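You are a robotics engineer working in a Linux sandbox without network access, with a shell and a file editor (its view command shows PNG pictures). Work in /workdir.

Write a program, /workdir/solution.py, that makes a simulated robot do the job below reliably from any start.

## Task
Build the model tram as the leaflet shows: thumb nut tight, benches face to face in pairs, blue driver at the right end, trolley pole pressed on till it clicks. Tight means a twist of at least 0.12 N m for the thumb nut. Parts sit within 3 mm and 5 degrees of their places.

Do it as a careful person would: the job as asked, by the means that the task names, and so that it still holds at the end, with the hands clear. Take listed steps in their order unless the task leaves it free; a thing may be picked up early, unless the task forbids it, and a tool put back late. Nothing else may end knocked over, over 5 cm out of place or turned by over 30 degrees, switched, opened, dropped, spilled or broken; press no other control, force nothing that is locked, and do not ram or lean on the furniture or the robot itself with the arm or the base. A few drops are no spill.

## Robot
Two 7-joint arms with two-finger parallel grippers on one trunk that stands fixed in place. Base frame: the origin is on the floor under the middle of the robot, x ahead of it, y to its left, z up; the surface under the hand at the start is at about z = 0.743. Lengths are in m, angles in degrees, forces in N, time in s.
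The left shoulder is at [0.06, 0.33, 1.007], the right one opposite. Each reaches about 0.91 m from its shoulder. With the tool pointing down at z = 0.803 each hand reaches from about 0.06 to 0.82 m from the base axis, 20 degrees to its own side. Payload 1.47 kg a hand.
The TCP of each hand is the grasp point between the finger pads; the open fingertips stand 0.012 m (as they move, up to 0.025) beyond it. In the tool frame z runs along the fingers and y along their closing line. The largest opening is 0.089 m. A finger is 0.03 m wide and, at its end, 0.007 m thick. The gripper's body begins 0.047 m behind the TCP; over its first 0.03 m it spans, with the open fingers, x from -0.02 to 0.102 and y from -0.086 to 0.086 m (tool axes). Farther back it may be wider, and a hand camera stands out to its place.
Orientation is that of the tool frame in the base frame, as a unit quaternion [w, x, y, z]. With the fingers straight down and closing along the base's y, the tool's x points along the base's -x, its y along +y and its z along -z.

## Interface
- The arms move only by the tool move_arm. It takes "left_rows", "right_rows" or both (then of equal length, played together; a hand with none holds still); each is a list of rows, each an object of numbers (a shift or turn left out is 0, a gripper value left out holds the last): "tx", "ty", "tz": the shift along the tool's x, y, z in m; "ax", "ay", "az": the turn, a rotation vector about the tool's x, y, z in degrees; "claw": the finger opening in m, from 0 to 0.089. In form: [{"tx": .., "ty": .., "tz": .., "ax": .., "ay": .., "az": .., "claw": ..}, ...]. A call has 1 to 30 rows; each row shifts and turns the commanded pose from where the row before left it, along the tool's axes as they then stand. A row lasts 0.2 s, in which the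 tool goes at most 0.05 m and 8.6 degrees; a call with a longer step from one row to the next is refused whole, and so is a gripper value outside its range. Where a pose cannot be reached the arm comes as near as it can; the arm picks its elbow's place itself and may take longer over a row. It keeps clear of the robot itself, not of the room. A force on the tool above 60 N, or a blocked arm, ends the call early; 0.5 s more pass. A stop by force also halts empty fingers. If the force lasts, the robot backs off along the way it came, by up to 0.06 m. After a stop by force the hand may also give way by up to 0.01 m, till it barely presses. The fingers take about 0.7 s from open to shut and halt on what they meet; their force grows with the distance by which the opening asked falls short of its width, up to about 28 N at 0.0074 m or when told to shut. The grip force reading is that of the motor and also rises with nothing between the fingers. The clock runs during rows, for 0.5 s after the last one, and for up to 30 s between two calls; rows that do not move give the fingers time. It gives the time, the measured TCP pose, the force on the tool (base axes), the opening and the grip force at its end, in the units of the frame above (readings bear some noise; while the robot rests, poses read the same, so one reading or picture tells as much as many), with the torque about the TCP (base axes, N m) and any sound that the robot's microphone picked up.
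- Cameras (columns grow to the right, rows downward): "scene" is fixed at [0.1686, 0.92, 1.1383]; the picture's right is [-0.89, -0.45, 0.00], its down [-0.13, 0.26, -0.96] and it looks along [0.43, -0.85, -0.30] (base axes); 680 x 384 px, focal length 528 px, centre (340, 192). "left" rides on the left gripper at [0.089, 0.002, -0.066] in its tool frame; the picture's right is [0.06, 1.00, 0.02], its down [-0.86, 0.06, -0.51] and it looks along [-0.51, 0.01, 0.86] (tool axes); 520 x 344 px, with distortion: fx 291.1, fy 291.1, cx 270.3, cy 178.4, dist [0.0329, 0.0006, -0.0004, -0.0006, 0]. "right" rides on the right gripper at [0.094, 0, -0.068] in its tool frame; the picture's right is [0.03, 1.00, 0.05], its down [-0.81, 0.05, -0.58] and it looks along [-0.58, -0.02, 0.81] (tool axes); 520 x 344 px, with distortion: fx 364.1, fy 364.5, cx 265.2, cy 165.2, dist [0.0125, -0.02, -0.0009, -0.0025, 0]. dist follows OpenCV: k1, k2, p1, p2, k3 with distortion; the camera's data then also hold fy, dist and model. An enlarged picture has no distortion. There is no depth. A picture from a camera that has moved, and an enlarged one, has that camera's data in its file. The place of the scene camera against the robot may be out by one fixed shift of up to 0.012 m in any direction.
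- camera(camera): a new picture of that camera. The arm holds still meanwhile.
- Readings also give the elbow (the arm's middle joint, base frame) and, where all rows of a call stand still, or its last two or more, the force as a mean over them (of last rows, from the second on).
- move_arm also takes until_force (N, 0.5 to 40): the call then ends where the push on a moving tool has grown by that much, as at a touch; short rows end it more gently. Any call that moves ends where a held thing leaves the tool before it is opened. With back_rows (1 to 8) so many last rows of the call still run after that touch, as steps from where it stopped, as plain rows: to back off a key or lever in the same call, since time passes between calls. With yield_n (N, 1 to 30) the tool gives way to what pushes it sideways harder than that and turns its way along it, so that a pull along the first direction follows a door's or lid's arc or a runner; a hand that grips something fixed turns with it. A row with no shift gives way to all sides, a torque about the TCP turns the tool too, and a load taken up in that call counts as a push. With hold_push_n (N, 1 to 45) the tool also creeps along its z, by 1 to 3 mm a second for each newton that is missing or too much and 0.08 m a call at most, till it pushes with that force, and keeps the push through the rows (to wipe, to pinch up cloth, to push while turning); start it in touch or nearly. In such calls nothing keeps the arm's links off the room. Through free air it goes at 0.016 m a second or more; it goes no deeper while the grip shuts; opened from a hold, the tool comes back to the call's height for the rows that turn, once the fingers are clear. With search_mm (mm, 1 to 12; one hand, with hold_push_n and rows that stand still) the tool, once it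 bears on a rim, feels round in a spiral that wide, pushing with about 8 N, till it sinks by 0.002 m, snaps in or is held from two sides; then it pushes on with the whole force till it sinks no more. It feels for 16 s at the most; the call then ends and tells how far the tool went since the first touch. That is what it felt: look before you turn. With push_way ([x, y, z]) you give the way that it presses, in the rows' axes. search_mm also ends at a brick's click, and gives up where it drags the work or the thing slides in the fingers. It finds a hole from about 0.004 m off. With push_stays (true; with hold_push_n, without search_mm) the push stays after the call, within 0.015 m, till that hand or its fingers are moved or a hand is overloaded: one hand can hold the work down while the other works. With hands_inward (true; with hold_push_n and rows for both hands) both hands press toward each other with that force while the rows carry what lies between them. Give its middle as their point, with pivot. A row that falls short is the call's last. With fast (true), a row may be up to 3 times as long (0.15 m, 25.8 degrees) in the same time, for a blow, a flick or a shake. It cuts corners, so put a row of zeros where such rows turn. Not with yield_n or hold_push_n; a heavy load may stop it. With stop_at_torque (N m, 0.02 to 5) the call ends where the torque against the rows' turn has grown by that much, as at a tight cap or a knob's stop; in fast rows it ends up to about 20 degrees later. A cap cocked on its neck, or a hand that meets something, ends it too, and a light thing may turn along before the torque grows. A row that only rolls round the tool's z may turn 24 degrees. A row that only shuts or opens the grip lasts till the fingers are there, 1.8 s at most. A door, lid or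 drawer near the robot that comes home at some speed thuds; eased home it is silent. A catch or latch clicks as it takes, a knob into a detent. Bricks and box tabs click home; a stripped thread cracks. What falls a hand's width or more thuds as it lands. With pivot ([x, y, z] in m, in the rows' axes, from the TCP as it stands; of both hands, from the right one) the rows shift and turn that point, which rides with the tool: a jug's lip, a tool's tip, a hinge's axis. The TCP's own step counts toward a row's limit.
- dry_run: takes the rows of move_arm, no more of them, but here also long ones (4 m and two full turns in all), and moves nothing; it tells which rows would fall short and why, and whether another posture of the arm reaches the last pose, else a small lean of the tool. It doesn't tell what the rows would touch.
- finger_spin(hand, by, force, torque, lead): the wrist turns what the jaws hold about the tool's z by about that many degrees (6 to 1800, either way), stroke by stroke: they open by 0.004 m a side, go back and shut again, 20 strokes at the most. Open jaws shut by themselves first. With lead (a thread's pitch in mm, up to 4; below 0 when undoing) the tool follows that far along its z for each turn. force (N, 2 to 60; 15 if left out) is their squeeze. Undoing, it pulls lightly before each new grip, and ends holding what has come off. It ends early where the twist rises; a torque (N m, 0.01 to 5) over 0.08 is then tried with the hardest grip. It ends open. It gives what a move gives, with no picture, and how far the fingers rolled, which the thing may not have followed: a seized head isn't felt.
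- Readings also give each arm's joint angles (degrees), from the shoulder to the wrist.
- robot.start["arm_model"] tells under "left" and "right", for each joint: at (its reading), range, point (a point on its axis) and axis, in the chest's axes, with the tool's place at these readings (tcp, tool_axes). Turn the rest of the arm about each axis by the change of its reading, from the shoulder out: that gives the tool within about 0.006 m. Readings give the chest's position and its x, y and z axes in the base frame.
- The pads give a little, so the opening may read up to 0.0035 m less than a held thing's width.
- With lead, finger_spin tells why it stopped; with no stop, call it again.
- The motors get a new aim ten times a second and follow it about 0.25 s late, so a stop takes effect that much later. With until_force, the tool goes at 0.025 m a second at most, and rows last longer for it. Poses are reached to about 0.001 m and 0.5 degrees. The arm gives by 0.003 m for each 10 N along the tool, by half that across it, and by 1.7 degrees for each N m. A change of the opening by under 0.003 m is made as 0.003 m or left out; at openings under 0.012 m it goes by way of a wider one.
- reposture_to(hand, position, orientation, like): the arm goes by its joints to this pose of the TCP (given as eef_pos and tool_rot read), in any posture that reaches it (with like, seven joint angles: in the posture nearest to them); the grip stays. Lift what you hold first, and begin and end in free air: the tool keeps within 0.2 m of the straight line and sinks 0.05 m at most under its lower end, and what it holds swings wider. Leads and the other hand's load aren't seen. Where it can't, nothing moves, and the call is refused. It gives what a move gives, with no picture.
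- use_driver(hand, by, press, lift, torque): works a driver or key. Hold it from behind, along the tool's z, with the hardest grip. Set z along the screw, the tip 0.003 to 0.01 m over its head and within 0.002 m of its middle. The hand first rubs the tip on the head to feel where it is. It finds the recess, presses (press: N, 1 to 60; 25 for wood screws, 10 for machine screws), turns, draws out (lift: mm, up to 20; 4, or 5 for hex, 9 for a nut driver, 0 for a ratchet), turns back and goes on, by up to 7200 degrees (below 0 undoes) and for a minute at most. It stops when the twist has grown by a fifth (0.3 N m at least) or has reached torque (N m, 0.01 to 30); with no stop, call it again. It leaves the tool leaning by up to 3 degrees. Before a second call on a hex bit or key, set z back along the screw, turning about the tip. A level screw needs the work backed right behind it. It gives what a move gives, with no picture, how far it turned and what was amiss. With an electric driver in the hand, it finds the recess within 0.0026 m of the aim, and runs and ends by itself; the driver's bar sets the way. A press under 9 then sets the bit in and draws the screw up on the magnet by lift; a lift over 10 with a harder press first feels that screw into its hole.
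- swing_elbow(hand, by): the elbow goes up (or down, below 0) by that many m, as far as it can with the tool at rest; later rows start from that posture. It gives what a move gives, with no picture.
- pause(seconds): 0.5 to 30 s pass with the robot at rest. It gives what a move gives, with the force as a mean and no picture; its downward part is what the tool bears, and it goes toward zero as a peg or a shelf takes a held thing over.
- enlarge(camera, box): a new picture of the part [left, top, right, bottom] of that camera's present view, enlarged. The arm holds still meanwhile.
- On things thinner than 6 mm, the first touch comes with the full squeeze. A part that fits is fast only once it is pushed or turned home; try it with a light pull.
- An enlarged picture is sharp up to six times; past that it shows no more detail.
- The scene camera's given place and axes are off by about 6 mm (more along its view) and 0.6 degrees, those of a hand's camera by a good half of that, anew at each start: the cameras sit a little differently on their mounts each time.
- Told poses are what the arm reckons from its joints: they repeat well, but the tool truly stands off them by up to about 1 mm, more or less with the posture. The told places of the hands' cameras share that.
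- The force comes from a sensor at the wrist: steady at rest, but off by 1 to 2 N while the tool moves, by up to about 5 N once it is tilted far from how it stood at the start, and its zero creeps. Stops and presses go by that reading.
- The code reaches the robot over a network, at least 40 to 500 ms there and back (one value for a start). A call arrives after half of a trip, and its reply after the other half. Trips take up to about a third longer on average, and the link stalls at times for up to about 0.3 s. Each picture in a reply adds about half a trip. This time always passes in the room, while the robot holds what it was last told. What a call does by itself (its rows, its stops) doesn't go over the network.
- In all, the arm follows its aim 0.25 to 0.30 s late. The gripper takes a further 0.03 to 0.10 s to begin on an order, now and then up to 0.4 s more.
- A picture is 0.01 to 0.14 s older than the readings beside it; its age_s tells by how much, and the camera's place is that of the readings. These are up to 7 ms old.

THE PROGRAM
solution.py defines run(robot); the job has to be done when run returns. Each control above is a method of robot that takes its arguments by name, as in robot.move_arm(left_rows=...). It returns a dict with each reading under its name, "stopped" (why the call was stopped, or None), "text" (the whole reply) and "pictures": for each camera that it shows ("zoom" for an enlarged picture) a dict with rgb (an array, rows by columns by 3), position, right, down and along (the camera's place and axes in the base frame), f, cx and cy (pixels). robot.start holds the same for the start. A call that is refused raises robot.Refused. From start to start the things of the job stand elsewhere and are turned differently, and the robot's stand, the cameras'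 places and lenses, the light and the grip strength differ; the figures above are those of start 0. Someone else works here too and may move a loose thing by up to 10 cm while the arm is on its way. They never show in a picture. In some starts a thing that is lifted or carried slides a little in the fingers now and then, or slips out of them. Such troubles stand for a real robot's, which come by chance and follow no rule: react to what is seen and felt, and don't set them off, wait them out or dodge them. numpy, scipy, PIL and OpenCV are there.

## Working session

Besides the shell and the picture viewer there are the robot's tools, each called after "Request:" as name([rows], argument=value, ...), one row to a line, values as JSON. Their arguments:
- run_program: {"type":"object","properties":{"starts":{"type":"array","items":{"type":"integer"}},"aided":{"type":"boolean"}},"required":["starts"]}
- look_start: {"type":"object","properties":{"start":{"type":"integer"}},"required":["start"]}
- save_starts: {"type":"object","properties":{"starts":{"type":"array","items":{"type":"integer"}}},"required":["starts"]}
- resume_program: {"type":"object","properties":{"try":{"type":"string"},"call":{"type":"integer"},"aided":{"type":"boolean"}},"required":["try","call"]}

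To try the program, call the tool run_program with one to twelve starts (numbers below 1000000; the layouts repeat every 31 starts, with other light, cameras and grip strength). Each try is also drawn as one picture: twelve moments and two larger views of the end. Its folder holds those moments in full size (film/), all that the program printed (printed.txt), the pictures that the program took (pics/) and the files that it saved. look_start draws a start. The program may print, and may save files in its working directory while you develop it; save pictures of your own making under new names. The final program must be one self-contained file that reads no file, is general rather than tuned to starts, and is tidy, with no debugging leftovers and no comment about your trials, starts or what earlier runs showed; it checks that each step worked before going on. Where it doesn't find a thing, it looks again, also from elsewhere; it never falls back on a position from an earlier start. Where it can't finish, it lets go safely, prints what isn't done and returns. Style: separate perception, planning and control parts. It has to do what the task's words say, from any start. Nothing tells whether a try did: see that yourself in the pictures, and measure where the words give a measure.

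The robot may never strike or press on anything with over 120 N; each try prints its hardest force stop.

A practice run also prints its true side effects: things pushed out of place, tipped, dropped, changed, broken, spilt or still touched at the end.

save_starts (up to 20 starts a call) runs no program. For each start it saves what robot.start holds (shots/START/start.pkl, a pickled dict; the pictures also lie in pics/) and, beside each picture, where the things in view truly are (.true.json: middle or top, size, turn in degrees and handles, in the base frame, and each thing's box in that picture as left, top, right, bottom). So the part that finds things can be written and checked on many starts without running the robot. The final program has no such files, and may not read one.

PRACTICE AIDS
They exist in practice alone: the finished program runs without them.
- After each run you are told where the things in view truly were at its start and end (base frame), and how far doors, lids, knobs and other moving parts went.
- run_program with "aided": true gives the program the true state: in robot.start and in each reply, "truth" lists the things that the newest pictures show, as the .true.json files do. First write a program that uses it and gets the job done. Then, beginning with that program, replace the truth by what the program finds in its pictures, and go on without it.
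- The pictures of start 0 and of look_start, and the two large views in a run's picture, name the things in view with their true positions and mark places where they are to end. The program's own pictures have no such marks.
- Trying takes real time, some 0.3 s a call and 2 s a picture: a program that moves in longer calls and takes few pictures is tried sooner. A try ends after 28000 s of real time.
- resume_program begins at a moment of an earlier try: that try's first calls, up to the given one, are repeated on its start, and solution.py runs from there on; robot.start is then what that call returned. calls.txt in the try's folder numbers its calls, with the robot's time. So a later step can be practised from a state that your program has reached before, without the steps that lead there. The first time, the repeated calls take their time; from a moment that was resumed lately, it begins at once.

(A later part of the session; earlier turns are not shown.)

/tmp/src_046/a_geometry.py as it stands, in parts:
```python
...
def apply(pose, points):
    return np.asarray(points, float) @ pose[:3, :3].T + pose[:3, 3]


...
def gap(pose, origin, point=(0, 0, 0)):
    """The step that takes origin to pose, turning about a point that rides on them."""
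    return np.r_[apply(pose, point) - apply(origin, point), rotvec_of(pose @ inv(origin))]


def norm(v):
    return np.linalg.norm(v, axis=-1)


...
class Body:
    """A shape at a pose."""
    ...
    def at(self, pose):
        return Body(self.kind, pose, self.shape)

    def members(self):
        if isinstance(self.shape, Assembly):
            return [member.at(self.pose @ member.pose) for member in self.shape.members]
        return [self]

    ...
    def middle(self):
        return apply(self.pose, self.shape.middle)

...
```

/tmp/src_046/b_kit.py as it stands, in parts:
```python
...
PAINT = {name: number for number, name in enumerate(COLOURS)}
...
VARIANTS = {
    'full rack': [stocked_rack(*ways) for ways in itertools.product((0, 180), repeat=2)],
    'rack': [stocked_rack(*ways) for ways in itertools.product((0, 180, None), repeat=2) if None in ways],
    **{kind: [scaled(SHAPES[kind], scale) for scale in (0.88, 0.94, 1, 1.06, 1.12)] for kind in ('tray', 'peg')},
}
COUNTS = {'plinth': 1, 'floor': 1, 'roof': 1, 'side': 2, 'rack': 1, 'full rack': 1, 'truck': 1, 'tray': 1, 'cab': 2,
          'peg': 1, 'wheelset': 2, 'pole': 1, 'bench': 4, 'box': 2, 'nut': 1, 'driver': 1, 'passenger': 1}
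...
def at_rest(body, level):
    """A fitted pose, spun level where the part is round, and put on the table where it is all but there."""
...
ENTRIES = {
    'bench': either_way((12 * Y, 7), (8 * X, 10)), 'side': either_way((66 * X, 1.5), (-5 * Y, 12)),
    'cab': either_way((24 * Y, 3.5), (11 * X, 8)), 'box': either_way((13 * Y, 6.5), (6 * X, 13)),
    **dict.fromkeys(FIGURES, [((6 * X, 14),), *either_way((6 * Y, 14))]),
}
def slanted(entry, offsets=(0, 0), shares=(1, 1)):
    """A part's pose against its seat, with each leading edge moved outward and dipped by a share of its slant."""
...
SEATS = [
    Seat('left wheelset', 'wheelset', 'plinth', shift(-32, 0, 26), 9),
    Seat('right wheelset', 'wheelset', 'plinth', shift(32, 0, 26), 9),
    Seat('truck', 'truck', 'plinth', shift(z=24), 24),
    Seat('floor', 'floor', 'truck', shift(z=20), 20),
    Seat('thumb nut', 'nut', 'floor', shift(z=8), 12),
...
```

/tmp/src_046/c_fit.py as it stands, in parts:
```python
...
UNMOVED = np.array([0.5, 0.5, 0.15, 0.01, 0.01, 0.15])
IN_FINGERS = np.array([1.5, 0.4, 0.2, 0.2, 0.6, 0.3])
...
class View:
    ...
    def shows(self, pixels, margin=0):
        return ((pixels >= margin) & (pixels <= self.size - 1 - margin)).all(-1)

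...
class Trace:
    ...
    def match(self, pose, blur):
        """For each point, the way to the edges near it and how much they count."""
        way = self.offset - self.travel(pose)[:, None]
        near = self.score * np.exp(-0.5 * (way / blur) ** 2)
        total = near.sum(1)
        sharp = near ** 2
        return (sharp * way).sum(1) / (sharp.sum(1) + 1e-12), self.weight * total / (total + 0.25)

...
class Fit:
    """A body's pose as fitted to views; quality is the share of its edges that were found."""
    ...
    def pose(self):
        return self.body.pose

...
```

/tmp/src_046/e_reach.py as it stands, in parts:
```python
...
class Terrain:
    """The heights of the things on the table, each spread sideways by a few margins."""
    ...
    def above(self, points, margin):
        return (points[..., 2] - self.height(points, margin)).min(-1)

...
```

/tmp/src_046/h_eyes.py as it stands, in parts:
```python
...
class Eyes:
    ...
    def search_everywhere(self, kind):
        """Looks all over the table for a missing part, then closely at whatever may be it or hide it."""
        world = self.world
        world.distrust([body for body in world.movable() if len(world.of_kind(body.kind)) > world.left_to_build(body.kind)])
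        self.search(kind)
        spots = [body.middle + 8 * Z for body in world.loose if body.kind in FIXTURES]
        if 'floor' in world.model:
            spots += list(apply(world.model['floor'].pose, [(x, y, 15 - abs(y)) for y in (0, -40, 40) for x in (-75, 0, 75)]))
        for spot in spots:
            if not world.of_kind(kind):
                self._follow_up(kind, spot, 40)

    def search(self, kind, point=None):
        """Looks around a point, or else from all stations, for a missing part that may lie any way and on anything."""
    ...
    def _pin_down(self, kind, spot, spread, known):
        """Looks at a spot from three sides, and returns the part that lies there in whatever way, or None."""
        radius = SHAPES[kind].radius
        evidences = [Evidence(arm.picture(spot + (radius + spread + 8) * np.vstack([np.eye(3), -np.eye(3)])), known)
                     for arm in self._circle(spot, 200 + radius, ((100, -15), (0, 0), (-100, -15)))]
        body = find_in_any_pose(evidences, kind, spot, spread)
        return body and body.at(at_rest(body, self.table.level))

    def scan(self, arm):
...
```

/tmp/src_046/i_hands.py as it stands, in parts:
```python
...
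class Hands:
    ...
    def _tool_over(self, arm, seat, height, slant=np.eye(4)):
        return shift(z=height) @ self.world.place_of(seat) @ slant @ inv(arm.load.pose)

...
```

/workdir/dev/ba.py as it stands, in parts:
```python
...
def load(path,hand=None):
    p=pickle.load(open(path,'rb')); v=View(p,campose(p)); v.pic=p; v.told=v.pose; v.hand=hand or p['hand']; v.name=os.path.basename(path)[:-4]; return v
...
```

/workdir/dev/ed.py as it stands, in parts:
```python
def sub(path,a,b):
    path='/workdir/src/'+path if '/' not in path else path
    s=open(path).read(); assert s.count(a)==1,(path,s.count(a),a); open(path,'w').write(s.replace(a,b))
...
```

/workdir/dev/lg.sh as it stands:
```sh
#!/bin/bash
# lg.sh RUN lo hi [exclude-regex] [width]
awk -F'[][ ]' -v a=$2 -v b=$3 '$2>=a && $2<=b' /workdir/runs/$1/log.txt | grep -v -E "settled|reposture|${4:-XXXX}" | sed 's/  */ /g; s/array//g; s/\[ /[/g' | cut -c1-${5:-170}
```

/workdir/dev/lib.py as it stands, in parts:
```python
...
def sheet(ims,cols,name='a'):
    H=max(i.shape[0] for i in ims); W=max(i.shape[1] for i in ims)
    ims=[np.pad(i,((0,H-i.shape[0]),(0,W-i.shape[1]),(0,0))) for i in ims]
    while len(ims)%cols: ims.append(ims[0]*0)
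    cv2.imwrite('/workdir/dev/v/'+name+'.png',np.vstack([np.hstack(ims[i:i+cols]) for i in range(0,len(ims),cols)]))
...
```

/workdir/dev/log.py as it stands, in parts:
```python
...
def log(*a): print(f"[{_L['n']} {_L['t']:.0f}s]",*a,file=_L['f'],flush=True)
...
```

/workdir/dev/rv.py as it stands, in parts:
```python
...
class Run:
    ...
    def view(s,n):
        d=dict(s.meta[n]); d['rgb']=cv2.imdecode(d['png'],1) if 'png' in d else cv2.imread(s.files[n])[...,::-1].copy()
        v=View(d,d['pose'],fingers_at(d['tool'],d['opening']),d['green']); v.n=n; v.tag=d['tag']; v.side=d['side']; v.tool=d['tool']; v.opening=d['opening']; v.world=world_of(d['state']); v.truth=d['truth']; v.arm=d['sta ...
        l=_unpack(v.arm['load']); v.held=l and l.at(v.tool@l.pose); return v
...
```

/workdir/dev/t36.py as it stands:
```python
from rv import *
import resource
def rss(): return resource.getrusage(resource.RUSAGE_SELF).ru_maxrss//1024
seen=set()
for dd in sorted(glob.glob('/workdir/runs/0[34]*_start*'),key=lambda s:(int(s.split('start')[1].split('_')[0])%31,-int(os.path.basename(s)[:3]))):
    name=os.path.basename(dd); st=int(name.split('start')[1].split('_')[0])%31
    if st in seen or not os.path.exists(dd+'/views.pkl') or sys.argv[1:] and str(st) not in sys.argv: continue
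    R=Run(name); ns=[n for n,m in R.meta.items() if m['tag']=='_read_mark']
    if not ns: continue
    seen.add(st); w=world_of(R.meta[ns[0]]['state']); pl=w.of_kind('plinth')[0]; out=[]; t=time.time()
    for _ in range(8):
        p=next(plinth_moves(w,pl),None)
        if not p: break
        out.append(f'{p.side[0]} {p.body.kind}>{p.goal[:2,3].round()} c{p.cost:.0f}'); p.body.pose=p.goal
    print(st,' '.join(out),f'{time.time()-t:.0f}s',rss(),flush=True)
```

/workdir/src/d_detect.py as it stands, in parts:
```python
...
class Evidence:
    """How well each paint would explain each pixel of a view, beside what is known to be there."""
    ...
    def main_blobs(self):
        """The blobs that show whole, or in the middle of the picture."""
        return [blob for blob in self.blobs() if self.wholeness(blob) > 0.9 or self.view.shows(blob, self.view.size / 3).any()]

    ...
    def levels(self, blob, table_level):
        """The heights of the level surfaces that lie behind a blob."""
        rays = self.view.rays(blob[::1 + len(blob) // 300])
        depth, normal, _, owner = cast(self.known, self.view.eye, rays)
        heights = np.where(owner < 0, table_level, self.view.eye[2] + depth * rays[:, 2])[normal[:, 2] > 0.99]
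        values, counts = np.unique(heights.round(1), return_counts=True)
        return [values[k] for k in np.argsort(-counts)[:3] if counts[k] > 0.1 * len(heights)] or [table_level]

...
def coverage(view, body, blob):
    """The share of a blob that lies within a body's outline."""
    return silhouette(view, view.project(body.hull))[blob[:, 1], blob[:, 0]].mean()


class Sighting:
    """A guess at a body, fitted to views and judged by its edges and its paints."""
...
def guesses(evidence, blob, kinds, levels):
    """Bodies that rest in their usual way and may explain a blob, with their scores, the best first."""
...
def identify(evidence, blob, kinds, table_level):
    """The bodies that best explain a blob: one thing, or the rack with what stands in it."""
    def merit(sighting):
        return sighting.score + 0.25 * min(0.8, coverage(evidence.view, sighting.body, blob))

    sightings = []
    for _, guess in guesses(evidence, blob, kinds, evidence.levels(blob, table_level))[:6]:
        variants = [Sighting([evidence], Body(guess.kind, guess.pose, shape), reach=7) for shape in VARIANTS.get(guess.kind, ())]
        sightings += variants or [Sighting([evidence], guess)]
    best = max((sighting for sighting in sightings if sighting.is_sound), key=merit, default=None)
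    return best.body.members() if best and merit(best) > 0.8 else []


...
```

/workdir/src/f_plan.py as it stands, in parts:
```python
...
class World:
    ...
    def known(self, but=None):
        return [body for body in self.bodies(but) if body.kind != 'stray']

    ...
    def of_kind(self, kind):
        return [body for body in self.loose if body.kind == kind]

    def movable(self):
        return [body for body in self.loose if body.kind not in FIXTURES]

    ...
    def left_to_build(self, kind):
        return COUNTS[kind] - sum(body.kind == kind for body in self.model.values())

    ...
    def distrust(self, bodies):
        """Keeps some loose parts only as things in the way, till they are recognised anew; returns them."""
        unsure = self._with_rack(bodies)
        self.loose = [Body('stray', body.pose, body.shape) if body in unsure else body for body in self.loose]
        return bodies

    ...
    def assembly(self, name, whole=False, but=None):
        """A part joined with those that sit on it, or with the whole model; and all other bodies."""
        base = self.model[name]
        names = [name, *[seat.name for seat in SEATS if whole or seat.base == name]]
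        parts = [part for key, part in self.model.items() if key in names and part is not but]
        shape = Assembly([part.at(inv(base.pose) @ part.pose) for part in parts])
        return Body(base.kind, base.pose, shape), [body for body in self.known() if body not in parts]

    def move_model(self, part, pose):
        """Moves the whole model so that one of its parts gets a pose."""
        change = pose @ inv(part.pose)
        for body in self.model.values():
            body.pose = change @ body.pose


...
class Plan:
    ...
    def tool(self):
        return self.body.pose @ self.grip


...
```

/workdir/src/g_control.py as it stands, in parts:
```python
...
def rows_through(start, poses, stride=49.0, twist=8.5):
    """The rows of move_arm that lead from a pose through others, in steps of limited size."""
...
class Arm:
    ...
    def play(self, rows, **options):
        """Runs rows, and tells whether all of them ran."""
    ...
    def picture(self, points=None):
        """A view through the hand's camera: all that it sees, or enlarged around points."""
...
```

```bash
cd /workdir/dev; sed -i "s/    if not ns: continue/    if not ns or R.meta[ns[0]]['state']['model']: continue/" t36.py; python3 t36.py 2>&1 | tail -n +5; python3 sl.py 046_start29 | tail -12 | cut -c1-400
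```

```text
5  1s 307
6 l plinth>[580.   0.] c1 2s 307
pictures 6 views 1
8 r box>[ 680. -120.] c2 r plinth>[560. -40.] c1 9s 307
9 l bench>[720. 320.] c3 l plinth>[600. 100.] c1 7s 307
10 l plinth>[600. 180.] c1 2s 307
11  1s 310
12 l plinth>[620.  60.] c1 1s 310
13 r driver>[ 600. -320.] c3 l plinth>[580. -40.] c1 13s 310
14  0s 313
15 r box>[ 720. -120.] c3 r plinth>[560. -40.] c1 6s 316
16 l plinth>[600.  40.] c1 2s 322
17  1s 374
18 r floor>[ 740. -500.] c6 r plinth>[ 560. -100.] c2 2s 374
19 r driver>[ 680. -120.] c3 l box>[600. 280.] c3 l plinth>[620.  80.] c1 11s 374
20 l plinth>[640.  60.] c1 2s 374
21 l truck>[740. 460.] c3 r plinth>[620.  40.] c1 4s 374
22  1s 374
23 l plinth>[580.   0.] c1 2s 374
24  0s 374
25 r bench>[ 640. -200.] c2 l plinth>[560.  20.] c1 6s 374
26  1s 374
27 l plinth>[660. 120.] c1 2s 374
28  1s 374
29 r bench>[ 640. -400.] c3 r plinth>[ 680. -100.] c2 5s 374
30 r floor>[ 590. -410.] c6 l plinth>[580.  20.] c2 2s 374
046_start29  |191 R:bench-mv0 |210 R:plint-mv15 |226 R:wheel |251 L:wheel-mv0 |271 R:wheel |299 R:truck DROP lost pin |338 R:truck |363 R:floor |386 R:nut DROP lost pin |417 R:nut 6 p14 6 sk-0.42 |503 R:bench |534 R:bench |560 R:bench DROP lost pin |592 R:bench-mv1 |610 R:bench |635 R:bench |661 L:drive-mv0 |680 R:drive |708 R:passe |744 L:side-mv0 |761 R:side |788 L:side-mv0 |809 R:side |835 R:ca
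  [1245] SETBACK no roof can be found 1
 pin- pin- pin- pin- pin- pin- pin- pin- pin- pin- pin- pin- pin- pin |1502 L:roof-hand
  [1510] SETBACK the roof is not where it was 1
 pin- pin- pin- pin- pin- pin- pin- pin- pin- pin- pin- pin- pin- pin- pin- pin- pin-
  [1816] SETBACK no roof can be found 1
 pin- pin- pin- pin- pin- pin- pin- pin- pin- pin- pin- pin- pin- pin- pin- pin- pin- pin-
  [2136] END real 3698 cpu 547 elbow -0.591
```

```bash
cd /workdir/dev; ./lg.sh 046_start29 1490 1512 'XXXX' 150; cat at.py | head -20; python3 - <<'E'
from rv import *
R=Run('046_start29'); print([(n,m['tag'][:5],m['side'][0],round(m['f'])) for n,m in R.meta.items() if 85<n<125 or 1490<n<1512])
E
K=.6 RAW=1 python3 rv.py 046_start29 85-112 1490-1511
```

```text
[1502 2862s] PIN roof [677. -2. 756.] 98 (([856., -102., 856.]), ([0.8 , 0.46, 0.39])) 0.62
[1502 2862s] note roof [856. -102. 856.] 178 [0.8 0.46 0.39]
[1502 2862s] PLAN roof left roof [856. -102. 856.] cost 17.4 w7.0 lean 49 up [0.8 0.5 0.4] handover [726. 96. 886.]
[1510 2888s] fit _fit_or_forget roof q=0.19 n=707 [2.31 0.66 -0.01 -0. -0. -1.47]
[1510 2888s] SETBACK the roof is not where it was 1
# at.py RUN lo hi x y z [max]: views that show a point, cropped around it
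from rv import *
R=Run(sys.argv[1]); lo,hi,*P=map(float,sys.argv[2:7]); ims=[]
for n,d in R.meta.items():
    p=apply(inv(d['pose']),np.array(P)); u=p[:2]/p[2]*d['f']+(d['cx'],d['cy'])
    if lo<=n<=hi and 0<u[0]<520 and 0<u[1]<344 and len(ims)<int((sys.argv+[12])[7]):
        v=R.view(n); im=overlay(v,[] if os.environ.get('RAW') else [b for b in v.world.bodies() if b.kind!='leaflet'],scale=1); k=260/(float(os.environ.get('W',120))*d['f']/p[2])
        im=cv2.warpAffine(im,np.array([[k,0,130-k*u[0]],[0,k,110-k*u[1]]]),(260,220)); cv2.putText(im,f'{n} {v.tag}',(3,12),0,.45,(0,255,255)); ims.append(im)
sheet(ims,6)
[(88, '_cali', 'l', 620), (91, '_cali', 'l', 406), (94, '_cali', 'l', 575), (99, 'scan', 'l', 337), (100, 'scan', 'l', 992), (101, 'scan', 'l', 754), (102, 'scan', 'l', 696), (103, 'scan', 'l', 1365), (104, 'scan', 'l', 1269), (105, 'scan', 'l', 1972), (106, 'scan', 'l', 1977), (107, 'scan', 'l', 1979), (108, 'scan', 'l', 1975), (112, 'scan', 'l', 337), (113, 'scan', 'l', 1467), (114, 'scan', 'l', 1297), (115, 'scan', 'l', 1950), (116, 'scan', 'l', 1946), (119, 'scan', 'l', 337), (120, 'scan', 'l', 1988), (1494, '_pin_', 'r', 333), (1498, '_pin_', 'r', 396), (1502, '_pin_', 'r', 333), (1510, 'locat', 'l', 435)]
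```

View /workdir/dev/v/a.png

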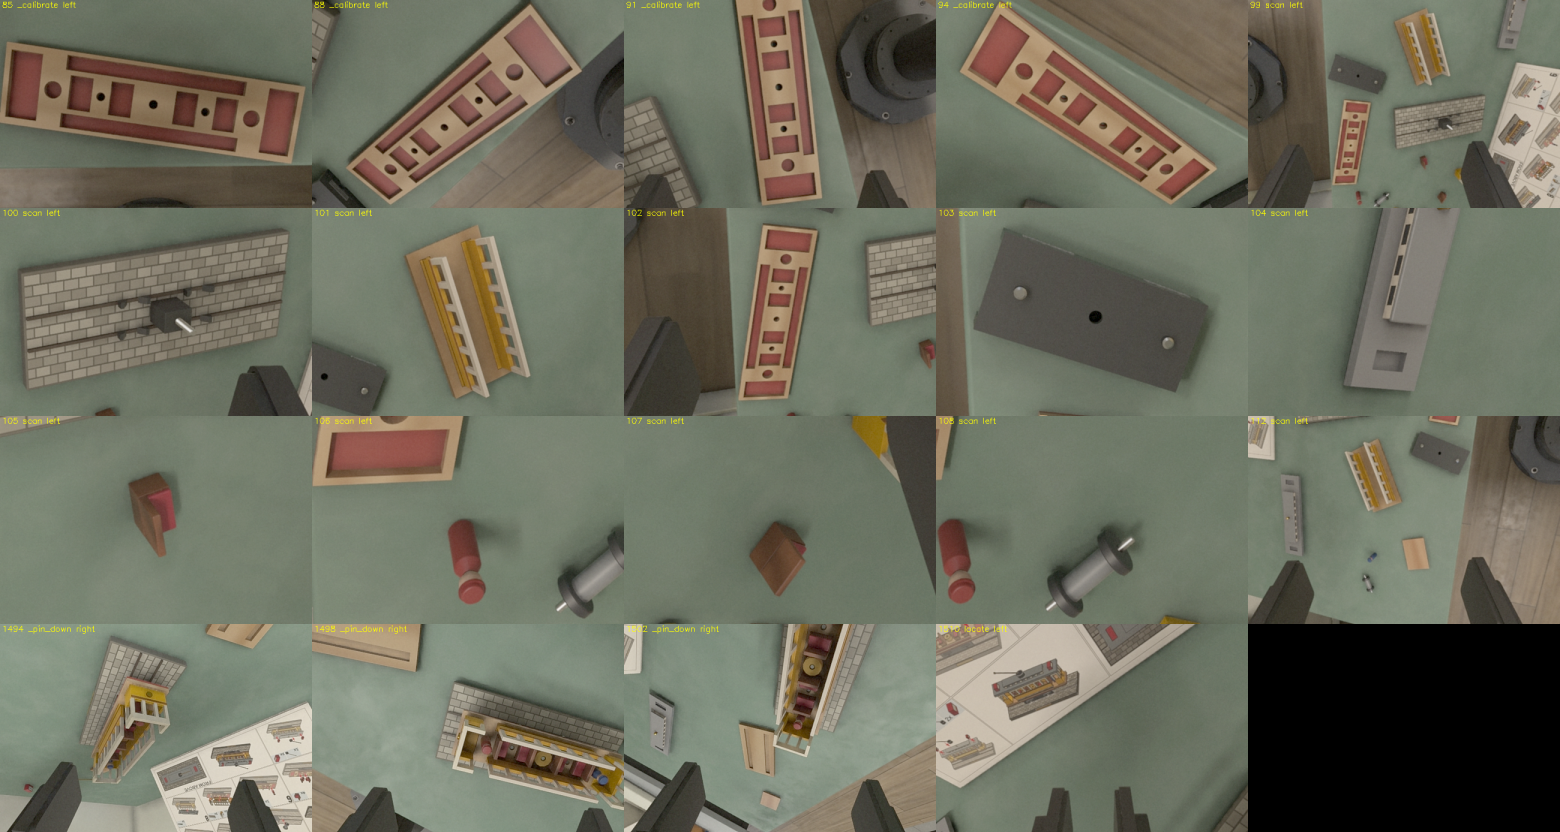

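```bash
cd /workdir/dev; cat > t37.py <<'E'
from rv import *
R=Run(sys.argv[1]); ims=[]
for n in map(int,sys.argv[2:]):
    v=R.view(n); e=Evidence(v,v.world.known()); print(n,v.green)
    ims+= [v.rgb[...,::-1].copy(),(np.dstack([e.match[0],e.strange,e.match[PAINT[os.environ.get('P','grey')]]])*255).astype('u1')]
    for b in e.main_blobs()[:int(os.environ.get('N',0))]:
        for s,g in guesses(e,b,[os.environ.get('KIND','roof')],[v.world.table.level])[:2]:
            S=Sighting([e],g); print('  ',len(b),round(s,2),S.body.middle.round(),round(S.paints,2),round(S.fit.quality,2),round(S.shown,2),round(coverage(v,S.body,b),2))
k=.7; sheet([cv2.resize(i,None,fx=k,fy=k,interpolation=cv2.INTER_AREA) for i in ims],4)
E
N=1 python3 t37.py 046_start29 104 112 113 119; python3 - <<'E'
from rv import *
R=Run('046_start29')
for n,ps in ((104,[(250,230),(400,200),(80,200)]),(112,[(78,230),(130,200),(20,200)])):
    v=R.view(n); b=cv2.blur(v.soft,(5,5)); print([b[y,x] for x,y in ps])
E
```

```text
104 [66.87 77.23 60.51]
   37455 0.73 [920. 291. 752.] 0.93 0.9 0.44 1.0
112 [66.87 77.23 60.51]
   2044 0.22 [492. 350. 752.] -0.09 0.16 0.95 0.73
   2044 0.09 [499. 390. 752.] -0.4 0.19 0.59 0.76
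113 [66.87 77.23 60.51]
   35661 0.41 [589. 295. 752.] 0.08 0.3 0.4 0.99
119 [66.87 77.23 60.51]
[array([78.57, 73.49, 66.38], dtype=float32), array([66.66, 76.01, 59.72], dtype=float32), array([63.48, 73.62, 57.73], dtype=float32)]
[array([78.48, 78.04, 68.23], dtype=float32), array([66.35, 76.24, 60.17], dtype=float32), array([69.2 , 81.13, 63.34], dtype=float32)]
```

View /workdir/dev/v/a.png

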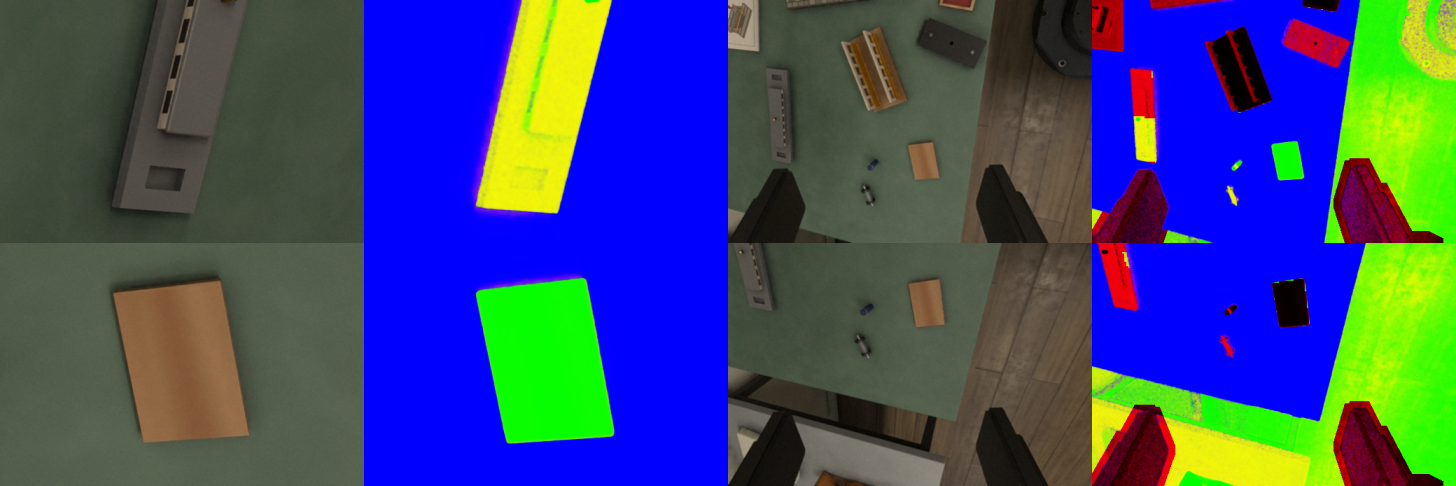

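```bash
cd /workdir/dev; ./lg.sh 046_start29 99 125 'fit' 100; grep -E "note (truck|stray)" ../runs/046_start29/log.txt | sed 's/  */ /g' | head -20
```

```text
[100 162s] note plinth [737. -1. 768.] 2 [0. -0. 1.]
[101 162s] note rack [672. 186. 741.] 111 [-0. -0. 1.]
[101 162s] note side [692. 194. 768.] 111 [-0. -0. 1.]
[101 162s] note side [651. 178. 768.] -69 [0. 0. 1.]
[102 162s] note floor [497. -28. 740.] 77 [-0. -0. 1.]
[103 162s] note truck [526. 139. 749.] 156 [0. 0. 1.]
[104 162s] note tray [924. 247. 739.] 85 [0. -0. 1.]
[104 162s] note peg [922. 201. 743.] 85 [-0. -0. 1.]
[105 162s] note bench [689. -116. 750.] 10 [-0. -0. 1.]
[106 162s] note passenger [503. -178. 756.] 36 [0. -0. 1.]
[107 162s] note bench [757. -264. 750.] -36 [-0. 0. 1.]
[108 162s] note wheelset [564. -213. 747.] 125 [-0. 0. 1.]
[113 187s] note tray [577. 372. 739.] 101 [-0. -0. 1.]
[114 187s] note tray [935. 366. 739.] 85 [-0. -0. 1.]
[114 187s] note peg [935. 309. 743.] 85 [0. 0. 1.]
[115 187s] note wheelset [704. 465. 747.] 22 [-0. 0. 1.]
[116 187s] note driver [685. 384. 756.] 12 [0. 0. 1.]
[120 198s] note stray [906. 309. 746.] 85 [0. 0. 1.]
[103 162s] note truck [526. 139. 749.] 156 [0. 0. 1.]
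[120 198s] note stray [906. 309. 746.] 85 [0. 0. 1.]
[162 269s] note stray [905. 309. 747.] 84 [0. 0. 1.]
[188 315s] note stray [902. 307. 749.] 85 [0. 0. 1.]
[325 588s] note truck [531. 147. 749.] 157 [-0. 0. 1.]
[880 1626s] note stray [ 575. -326. 763.] 69 [0. 0. 1.]
[967 1792s] note stray [905. 308. 746.] 82 [0. 0. 1.]
[971 1797s] note stray [905. 309. 746.] 87 [0. 0. 1.]
[1263 2389s] note stray [904. 307. 745.] 82 [0. 0. 1.]
[1267 2393s] note stray [906. 308. 746.] 80 [0. 0. 1.]
[1552 2963s] note stray [906. 311. 745.] 82 [0. 0. 1.]
[1556 2967s] note stray [906. 309. 746.] 84 [0. 0. 1.]
[1834 3524s] note stray [905. 307. 745.] 82 [0. 0. 1.]
[1838 3529s] note stray [905. 309. 746.] 87 [0. 0. 1.]
[1869 3582s] note stray [904. 307. 747.] 89 [0. 0. 1.]
[1906 3651s] note stray [902. 305. 750.] 86 [0. 0. 1.]
```

```bash
cd /workdir/dev; cat > /tmp/e.py <<'E'
from ed import *
sub('d_detect.py','''    best = max((sighting for sighting in sightings if sighting.is_sound), key=merit, default=None)
    return best.body.members() if best and merit(best) > 0.8 else []''','''    rivals = [sighting for sighting in sightings if sighting.is_sound or sighting.shown > 0.2 and sighting.score > 0.7]
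    best = max(rivals, key=merit, default=None)
    return best.body.members() if best and best.is_sound and merit(best) > 0.8 else []''')
sub('d_detect.py','''    """The bodies that best explain a blob: one thing, or the rack with what stands in it."""''',
'''    """The bodies that best explain a blob: one thing, the rack with what stands in it, or none if too little shows."""''')
sub('h_eyes.py','''        world.distrust([body for body in world.movable() if len(world.of_kind(body.kind)) > world.left_to_build(body.kind)])
''','''        for surplus in (name for name in COUNTS if len(world.of_kind(name)) > world.left_to_build(name)):
            world.distrust(world.of_kind(surplus))
''')
sub('h_eyes.py','''        return body and body.at(at_rest(body, self.table.level))
''','''        ground = Terrain(self.table, [*self.world.loose, *self.world.model.values()])
        is_borne = body and ground.above(apply(body.pose, body.shape.skin), 8) < 6
        return body.at(at_rest(body, self.table.level)) if is_borne else None
''')
E
python3 - < /tmp/e.py; cat t17.py
```

```text
# replay of the zoom views of a survey
from rv import *
R=Run(sys.argv[1]); W=None; t=time.time()
for n,d in R.meta.items():
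    if d['tag']!='scan':
        if W: break
        continue
    v=R.view(n)
    if not W: W=v.world; W.loose=[]
    if v.f<400: continue
    ev=Evidence(v,W.known()); s0=[round(ev.sharpness(b),2) for b in ev.main_blobs()]
    B=recognise(ev,COUNTS,W.table.level)
    for b in B: W.note(b)
    print(n,np.array(s0),[(b.kind,*map(int,b.middle.round())) for b in B],np.array([round(ev.sharpness(b),2) for b in ev.main_blobs()]))
print(round(time.time()-t),'s missing',{k:n-len(W.of_kind(k)) for k,n in COUNTS.items() if n!=len(W.of_kind(k))})
```

```bash
cd /workdir/dev; (for r in 046_start29 046_start93 046_start94 046_start101 046_start103 046_start104 046_start106 046_start107 046_start109 046_start110 046_start20 045_start19 045_start21 045_start22 045_start23 045_start25 045_start26 045_start27 045_start28 045_start30; do echo -n "$r "; python3 t17.py $r | tail -1; done > /tmp/o17 2>&1 &) ; ./lg.sh 046_start107 1105 1140 'XXXX' 260; sed -n 1126,1134p ../runs/046_start107/calls.txt; K=.7 python3 rv.py 046_start107 1105-1137
```

```text
[1108 1810s] fit _fit_or_forget side q=0.79 n=854 [-0.38 -0.93 -0.3 0. -0. 0.07]
[1108 1810s] mark side 0.025226
[1108 1810s] fit _read_mark side q=0.80 n=853 [0.2 -0.04 -0.2 0. -0. -0.04]
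[1111 1812s] fit _fit_or_forget side q=0.66 n=981 [5.88 -3.78 0.16 -0. 0. -0.27]
[1111 1812s] mark side 0.7057648
[1111 1812s] fit _read_mark side q=0.67 n=969 [-0.17 0.1 0.15 -0. 0. 0. ]
[1111 1812s] PLAN near side left side [476. 367. 770.] cost 0.0 w4 lean 0 up [0. -0. 1.] seat
[1117 1824s] fit _fit_or_forget side q=0.95 n=349 [-3.39 3. 0.01 0. 0. 0.27]
[1121 1831s] grasp 3.9/4 [0.43 0. 0.76 0. 0.25 0. ] [0.2 -0.9 -0.7]
[1126 1840s] fit check_load side q=0.84 n=313 [0.4 -0.55 -0.1 -0.17 0.06 0.13]
[1126 1840s] fit check_load side q=0.86 n=303 [0.74 -0.62 -2.63 -0.16 -0.42 0.2 ]
[1126 1840s] fit line_up floor q=0.76 n=391 [-0.6 0.49 0.16 0. 0. -0.05]
[1129 1844s] fit check_load side q=0.82 n=317 [0.45 -0.36 -0.01 0.3 0.37 0.04]
[1129 1844s] fit check_load side q=0.84 n=315 [0.37 -0.39 0.13 0.38 -0.18 0.04]
[1129 1844s] fit line_up floor q=0.74 n=311 [0.17 0.18 -0.08 -0. -0. 0.03]
[1131 1849s] felt True 1.27 above goal; xy [-0.08 0.24] F [0.9 -0.7 -0.4]
[1132 1852s] < move_arm heard: thud, thud, thud, thud | stopped in row 16 (left hand): the held thing left the tool; the commanded pose is now the measured one
[1132 1852s] SETBACK the side slipped out of the fingers 1
[1133 1854s] < move_arm heard: thud, thud, thud, thud
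1126 1839.9 s enlarge
1127 1841.7 s move_arm
1128 1844.5 s move_arm
1129 1844.6 s enlarge
1130 1846.2 s move_arm
1131 1848.7 s move_arm
1132 1852.5 s move_arm
1133 1853.9 s move_arm
1134 1854.0 s dry_run
```

View /workdir/dev/v/a.png

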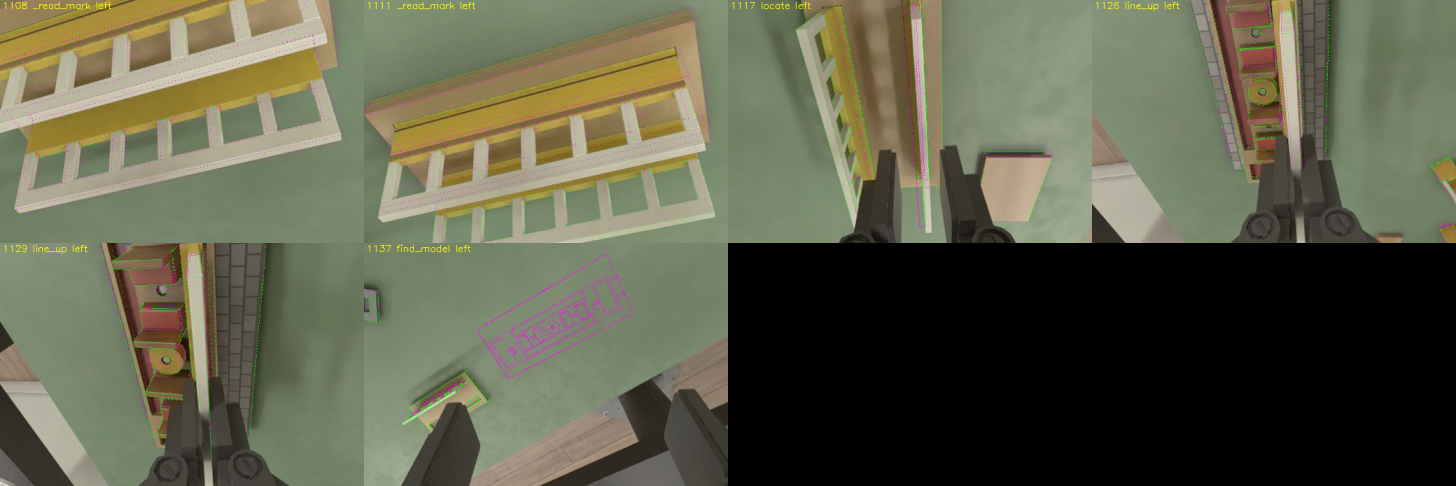

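```bash
cd /workdir; python3 - <<'E'
import re,glob,collections,numpy as np
np.set_printoptions(precision=1,suppress=True,linewidth=200)
D=collections.defaultdict(list)
for f in sorted(glob.glob('runs/04[3-6]*/log.txt')):
    L=open(f).read().splitlines(); kind=None
    for i,l in enumerate(L):
        m=re.search(r'PLAN .* (left|right) (\w+) \[',l)
        if m: kind=m.group(2)
        if 'slipped in' in l and 'felt' in L[i-1]:
            m=re.search(r'felt (\w+) (-?[\d.]+)',L[i-1]); F=np.array(re.search(r'F \[(.*?)\]',l).group(1).split(),float)
            h=next((float(re.search(r'(-?[\d.]+) F',x).group(1)) for x in L[i:i+4] if 'HEIGHT' in x),np.nan)
            D[kind].append((float(m.group(2)),*F,h,m.group(1)=='True'))
for k,v in D.items():
    v=np.array(v); print(k,len(v),'felt',np.percentile(v[:,0],[0,10,50,90,100]),'|F|',np.percentile(np.linalg.norm(v[:,1:4],axis=1),[10,50,90,100]),'H',np.nanpercentile(v[:,4],[0,10,50,90,100]),v[:,5].mean())
print(np.array(sorted(D['side']))[:6])
E
sed -n 1,60p src/a_geometry.py | grep -n "def " ; cat /tmp/o17
```

```text
bench 95 felt [1.6 2.7 4.4 5.8 9.1] |F| [0.9 2.1 4.3 7.1] H [-0.8 -0.4  0.2  1.   8.6] 1.0
driver 36 felt [2.  2.3 5.2 6.5 6.9] |F| [2.  4.  7.9 9. ] H [-1.2 -0.8  0.7  3.9  4.5] 1.0
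passenger 22 felt [2.  2.4 2.8 5.9 6.8] |F| [2.5 3.5 4.1 4.4] H [-0.9 -0.7 -0.3  3.3  3.9] 1.0
side 46 felt [ 2.3  2.8  5.  10.  10.4] |F| [0.7 1.7 3.1 4.4] H [-1.2 -0.7 -0.   4.   4.5] 1.0
cab 32 felt [1.8 2.4 3.8 5.  5.8] |F| [1.  2.  3.5 5.4] H [-1.4 -0.8 -0.4  0.2  1. ] 1.0
box 28 felt [1.9 2.6 4.6 5.5 6.3] |F| [0.6 1.  2.8 3.5] H [-0.9 -0.9 -0.7 -0.2 -0.1] 1.0
[[ 2.3 -2.2 -0.3  1.3 -0.9  1. ]
 [ 2.3  0.1  0.7  4.3 -0.   1. ]
 [ 2.4 -1.5  0.3  1.1 -1.2  1. ]
 [ 2.4 -0.8 -1.8  1.3 -0.7  1. ]
 [ 2.8 -0.8 -2.6  1.7 -1.2  1. ]
 [ 2.8 -0.7 -1.1  3.4 -0.3  1. ]]
29:def shift(x=0.0, y=0.0, z=0.0):
35:def turn(rotvec):
41:def rotvec_of(pose):
45:def apply(pose, points):
49:def apply_each(poses, points):
53:def nudge(pose, step, about=None):
59:def gap(pose, origin, point=(0, 0, 0)):
046_start29 38 s missing {'roof': 1, 'full rack': 1, 'tray': -2, 'peg': -2}
046_start93 28 s missing {'full rack': 1, 'tray': 1, 'peg': 1}
046_start94 27 s missing {'full rack': 1}
046_start101 34 s missing {'full rack': 1, 'peg': -1}
046_start103 28 s missing {'full rack': 1}
046_start104 
```

```bash
cd /workdir/dev; cat build.py; cat > t38.py <<'E'
from rv import *
R=Run(sys.argv[1])
for n in map(int,sys.argv[2:]):
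    v=R.view(n); e=Evidence(v,v.world.known()); b=e.main_blobs()[0]
    for s,g in guesses(e,b,list(COUNTS),e.levels(b,v.world.table.level))[:8]:
        S=max([Sighting([e], Body(g.kind, g.pose, shape), reach=7) for shape in VARIANTS.get(g.kind, ())] or [Sighting([e],g)],key=lambda s:s.score); print(n,g.kind,round(s,2),S.body.middle.round(),'p',round(S.paints,2),'q',round(S.fit.quality,2),'sh',round(S.shown,2),'cov',round(coverage(v,S.body,b),2))
E
python3 t38.py 046_start29 104 113
```

```text
import sys,glob,pickle,zlib,base64,ast,builtins,symtable
# usage: build.py [extra files appended...] [RUNDIR:N to embed saved state]
src=''.join(open(f).read() for f in sorted(glob.glob('/workdir/src/*.py')))
for f in sys.argv[1:]:
    if ':' in f:
        d,n=f.split(':'); d=glob.glob(f'/workdir/runs/{d}*')[0]; st={**{v['n']:v['state'] for v in pickle.load(open(d+'/views.pkl','rb'))},**pickle.load(open(d+'/states.pkl','rb'))}[int(n)]
        src+=f'\nSTATE_N={n}\nSTATE={base64.b64encode(zlib.compress(pickle.dumps(st)))!r}\n'
    else: src+='\n\n'+open(f).read()
open('/workdir/solution.py','w').write(src); g={'__name__':'__main__'}; exec(compile(src,'solution.py','exec'),g); print(len(src.splitlines()),'lines')
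def walk(t):
    for s in t.get_symbols():
        if t.get_name()!='top' and s.is_global() and s.is_referenced() and s.get_name() not in g and not hasattr(builtins,s.get_name()) and s.get_name() not in('STATE','STATE_N','experiment'): print('UNDEFINED',s.get_name(),'in',t.get_name())
    for c in t.get_children(): walk(c)
walk(symtable.symtable(src,'s','exec'))
104 tray 1.06 [924. 247. 739.] p 0.79 q 0.74 sh 1.0 cov 0.78
104 truck 0.94 [911. 234. 749.] p 0.62 q 0.47 sh 1.0 cov 0.98
104 peg 0.8 [928. 273. 743.] p 0.67 q 0.58 sh 0.92 cov 0.36
104 peg 0.8 [935. 270. 743.] p 0.64 q 0.59 sh 1.0 cov 0.26
104 side 0.78 [897. 248. 764.] p 0.65 q 0.34 sh 0.78 cov 1.0
104 side 0.75 [895. 248. 764.] p 0.6 q 0.35 sh 0.78 cov 1.0
104 roof 0.73 [920. 291. 752.] p 0.93 q 0.9 sh 0.44 cov 1.0
104 cab 0.72 [906. 261. 764.] p 0.49 q 0.34 sh 1.0 cov 0.5
113 tray 1.28 [577. 372. 739.] p 1.0 q 0.73 sh 1.0 cov 0.95
113 peg 0.99 [574. 386. 743.] p 0.85 q 0.38 sh 1.0 cov 0.56
113 peg 0.98 [570. 384. 743.] p 0.8 q 0.39 sh 1.0 cov 0.51
113 cab 0.86 [580. 358. 764.] p 0.56 q 0.18 sh 1.0 cov 0.57
113 cab 0.75 [564. 359. 764.] p 0.54 q 0.16 sh 1.0 cov 0.58
113 bench 0.72 [594. 344. 750.] p 0.55 q 0.24 sh 1.0 cov 0.13
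113 bench 0.72 [595. 340. 750.] p 0.56 q 0.32 sh 1.0 cov 0.14
113 nut 0.71 [596. 343. 743.] p 0.63 q 0.19 sh 1.0 cov 0.1
```

```bash
cd /workdir/dev; sed -i 's/evidence.levels(blob, table_level))\[:6\]/evidence.levels(blob, table_level))[:9]/' ../src/d_detect.py; python3 t17.py 046_start29 | tail -1; cat /tmp/o17; cat > e3.py <<'E'
def experiment(job):
    arm=job.rig.arms['left']; h=job.hands; seat=[s for s in SEATS if s.name not in job.world.model][0]
    arm.load.pose=np.array(LOAD); job.world.move_model(job.world.model['floor'],np.array(FLOOR)); arm.aim=arm.pose
    entry=min(ENTRIES['side'],key=lambda e:norm(gap(h._tool_over(arm,seat,0,slanted(e,(-1.5,-1.5))),arm.pose)))
    leeway=1.5; offsets, shares = [-leeway, -leeway], [1, 1]
    slants = [slanted(entry, offsets)]; dipped = h._tool_over(arm, seat, 0, slants[0]); height = arm.pose[2, 3] - dipped[2, 3] - 1
    for k in range(len(entry)):
        for offsets[k], shares[k] in ((leeway / 2, 1), (leeway, 0), (0, 0)): slants.append(slanted(entry, offsets, shares))
    poses=[h._tool_over(arm, seat, height, slant) for slant in slants]
    log('entry',entry,'height',height,[len(rows_through(a,[b],1)) for a,b in zip([arm.aim]+poses,poses)])
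    rows=rows_through(arm.aim,poses,1)
    for i in range(0,len(rows),2):
        arm.play(rows[i:i+2]); log(i+2,arm.force,arm.torque,round(arm.opening,1),arm.stopped)
        if i%6==0: arm.picture()
    arm.picture()
E
python3 - <<'E'
from rv import *
R=Run('046_start107'); v=R.view(1129); w=v.world; seat=[s for s in SEATS if s.name not in w.model][0]
f=Fit(v.held,[v],w.known(),IN_FINGERS,2,v.tool[:3,:3]); base,others=w.assembly('floor'); g=Fit(base,[v],[*others,f.body],UNMOVED,1.5)
open('e3.py','a').write(f'LOAD={(inv(v.tool)@f.pose).tolist()}\nFLOOR={g.pose.tolist()}\n'); print(seat.name,f.quality,g.quality)
E
cd ..; python3 dev/build.py dev/log.py dev/e3.py 046_start107:1129
```

```text
56 s missing {'full rack': 1}
046_start29 38 s missing {'roof': 1, 'full rack': 1, 'tray': -2, 'peg': -2}
046_start93 28 s missing {'full rack': 1, 'tray': 1, 'peg': 1}
046_start94 27 s missing {'full rack': 1}
046_start101 34 s missing {'full rack': 1, 'peg': -1}
046_start103 28 s missing {'full rack': 1}
046_start104 31 s missing {'side': 1, 'full rack': 1}
046_start106 31 s missing {'full rack': 1}
046_start107 26 s missing {'full rack': 1, 'truck': 1, 'wheelset': 1}
046_start109 32 s missing {'full rack': 1, 'truck': 1}
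046_start110 33 s missing {'full rack': 1}
046_start20 37 s missing {'full rack': 1, 'pole': 1}
045_start19 near side 0.8228563430798436 0.7432365679803434
3137 lines
```

Request:
resume_program(try="046_start107", call=1131, aided=true)

```text
start 107: the program ran to its end; ended at 1863 s after 21 calls; force stops 1, the hardest at 272 N; side effects: tram bench0 on the floor; tram bench1 on the floor; tram bench2 on the floor; tram bench3 on the floor; tram driver on the floor; tram passenger on the floor; picture: runs/048_start107/film.png
truly, at the start (base frame, m): cobbled plinth middle [0.531, 0.093, 0.774], turned 88.0 degrees; wheelset middle [0.41, 0.218, 0.753], turned -79.0 degrees; wheelset middle [0.342, 0.412, 0.753], turned -174.0 degrees; tram truck middle [0.38, 0.302, 0.755], turned -146.0 degrees; tram floor middle [0.42, 0.061, 0.746], turned 89.0 degrees; tram bench middle [0.5, -0.227, 0.756], turned 110.0 degrees; tram bench middle [0.713, 0.054, 0.756], turned 179.0 degrees; tram bench middle [0.463, -0.303, 0.756], turned -162.0 degrees; tram bench middle [0.418, -0.315, 0.756], turned 54.0 degrees; driver figure middle [0.497, -0.154, 0.761], turned -89.0 degrees; passenger figure middle [0.469, -0.086, 0.761], turned 36.0 degrees; tram side middle [0.473, 0.369, 0.774], turned -88.0 degrees; tram side middle [0.517, 0.37, 0.774], turned 92.0 degrees; tram cab middle [0.782, -0.221, 0.77], turned -149.0 degrees; tram cab middle [0.738, -0.08, 0.77], turned 31.0 degrees; tram roof middle [0.79, 0.441, 0.757], turned -131.0 degrees
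truly, at the end (base frame, m): cobbled plinth middle [0.1, 0.186, 0.773], turned -12.0 degrees; tram truck middle [0.1, 0.184, 0.768], turned 159.0 degrees; tram floor middle [0.097, 0.18, 0.759], turned 160.0 degrees; tram bench middle [-2.137, 1.954, 0.01], turned 49.0 degrees; tram bench middle [-0.458, 1.197, 0.017], turned -25.0 degrees; tram bench middle [-1.179, 0.663, 0.01], turned 164.0 degrees; tram bench middle [-1.369, 0.801, 0.016], turned -34.0 degrees; driver figure middle [-1.695, 0.061, 0.008], turned 97.0 degrees; tram side middle [-0.453, 1.192, 0.005], turned -109.0 degrees; tram side middle [0.517, 0.37, 0.774], turned 92.0 degrees; tram cab middle [0.782, -0.221, 0.77], turned -149.0 degrees; tram cab middle [0.738, -0.08, 0.77], turned 31.0 degrees; tram roof middle [0.79, 0.441, 0.757], turned -131.0 degrees; destination box middle [0.759, -0.353, 0.75], turned -23.0 degrees; destination box middle [0.69, -0.359, 0.75], turned 180.0 degrees; thumb nut middle [0.095, 0.176, 0.749], turned 159.0 degrees
```

```bash
cd /workdir; ls runs | tail -3; sed 's/  */ /g; s/array//g' runs/048_start107/log.txt | cut -c1-260; cd dev; K=.7 python3 rv.py 048_start107 1131-1160
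```

```text
046_start94
046_start95
048_start107
[1131 0s] entry ((([66., 0., 0.]), 1.5), (([-0., -5., -0.]), 12)) height -2.6256278940452376 [2, 3, 2, 2, 3, 12, 2]
[1132 1850s] 2 [ 0. -0.5 -1.1] [0.15 0.07 0.01] 3.9 None
[1134 1851s] 4 [-0.4 -3. -0.5] [0.06 0.11 0.05] 3.9 None
[1135 1853s] < move_arm the left upper arm leant on something, up to 20 N | heard: thud, thud, thud, thud | stops so far: 1, the hardest at 272 N | stopped in row 2 (left hand): the force on the tool passed its limit at 272 N (the readings are from after the s
[1135 1853s] 6 [1.2 2.3 0.5] [-0.22 0.14 -0.03] 0.0 stopped in row 2 (left hand): the force on the tool passed its limit at 272 N (the readings are from after the stop); the commanded pose is now the measured one
[1136 1854s] < move_arm heard: thud, thud, thud, thud | stops so far: 1, the hardest at 272 N
[1136 1854s] 8 [ 0.7 -0.4 -0.3] [0.06 0.11 0.03] 0.0 None
[1138 1855s] < move_arm heard: thud, thud, thud, thud | stops so far: 1, the hardest at 272 N
[1138 1855s] 10 [ 0.5 -0.3 -0.5] [0.06 0.08 0.02] 0.0 None
[1139 1856s] 12 [ 0.6 -0.5 -0.3] [0.08 0.1 0.03] 0.0 None
[1140 1857s] 14 [ 0.2 -0.1 -0.2] [0.03 0.04 0.02] 0.0 None
[1142 1858s] 16 [ 0.7 -0.8 -0.3] [0.13 0.1 0.04] 0.0 None
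[1143 1859s] 18 [ 0.3 -0.5 -0.5] [0.07 0.04 0.04] 0.0 None
[1144 1860s] 20 [ 0.5 -0.3 -0.3] [0.05 0.06 0.04] 0.0 None
[1146 1861s] 22 [ 0. -0.6 -0.1] [0.1 0.02 0.06] 0.0 None
[1147 1862s] 24 [ 0.5 -0.5 0. ] [0.08 0.08 0.05] 0.0 None
[1148 1863s] 26 [ 0.4 -0.6 -0.2] [0.09 0.06 0.06] 0.0 None
[1150 1863s] END real 42 cpu 1 elbow -0.315
```

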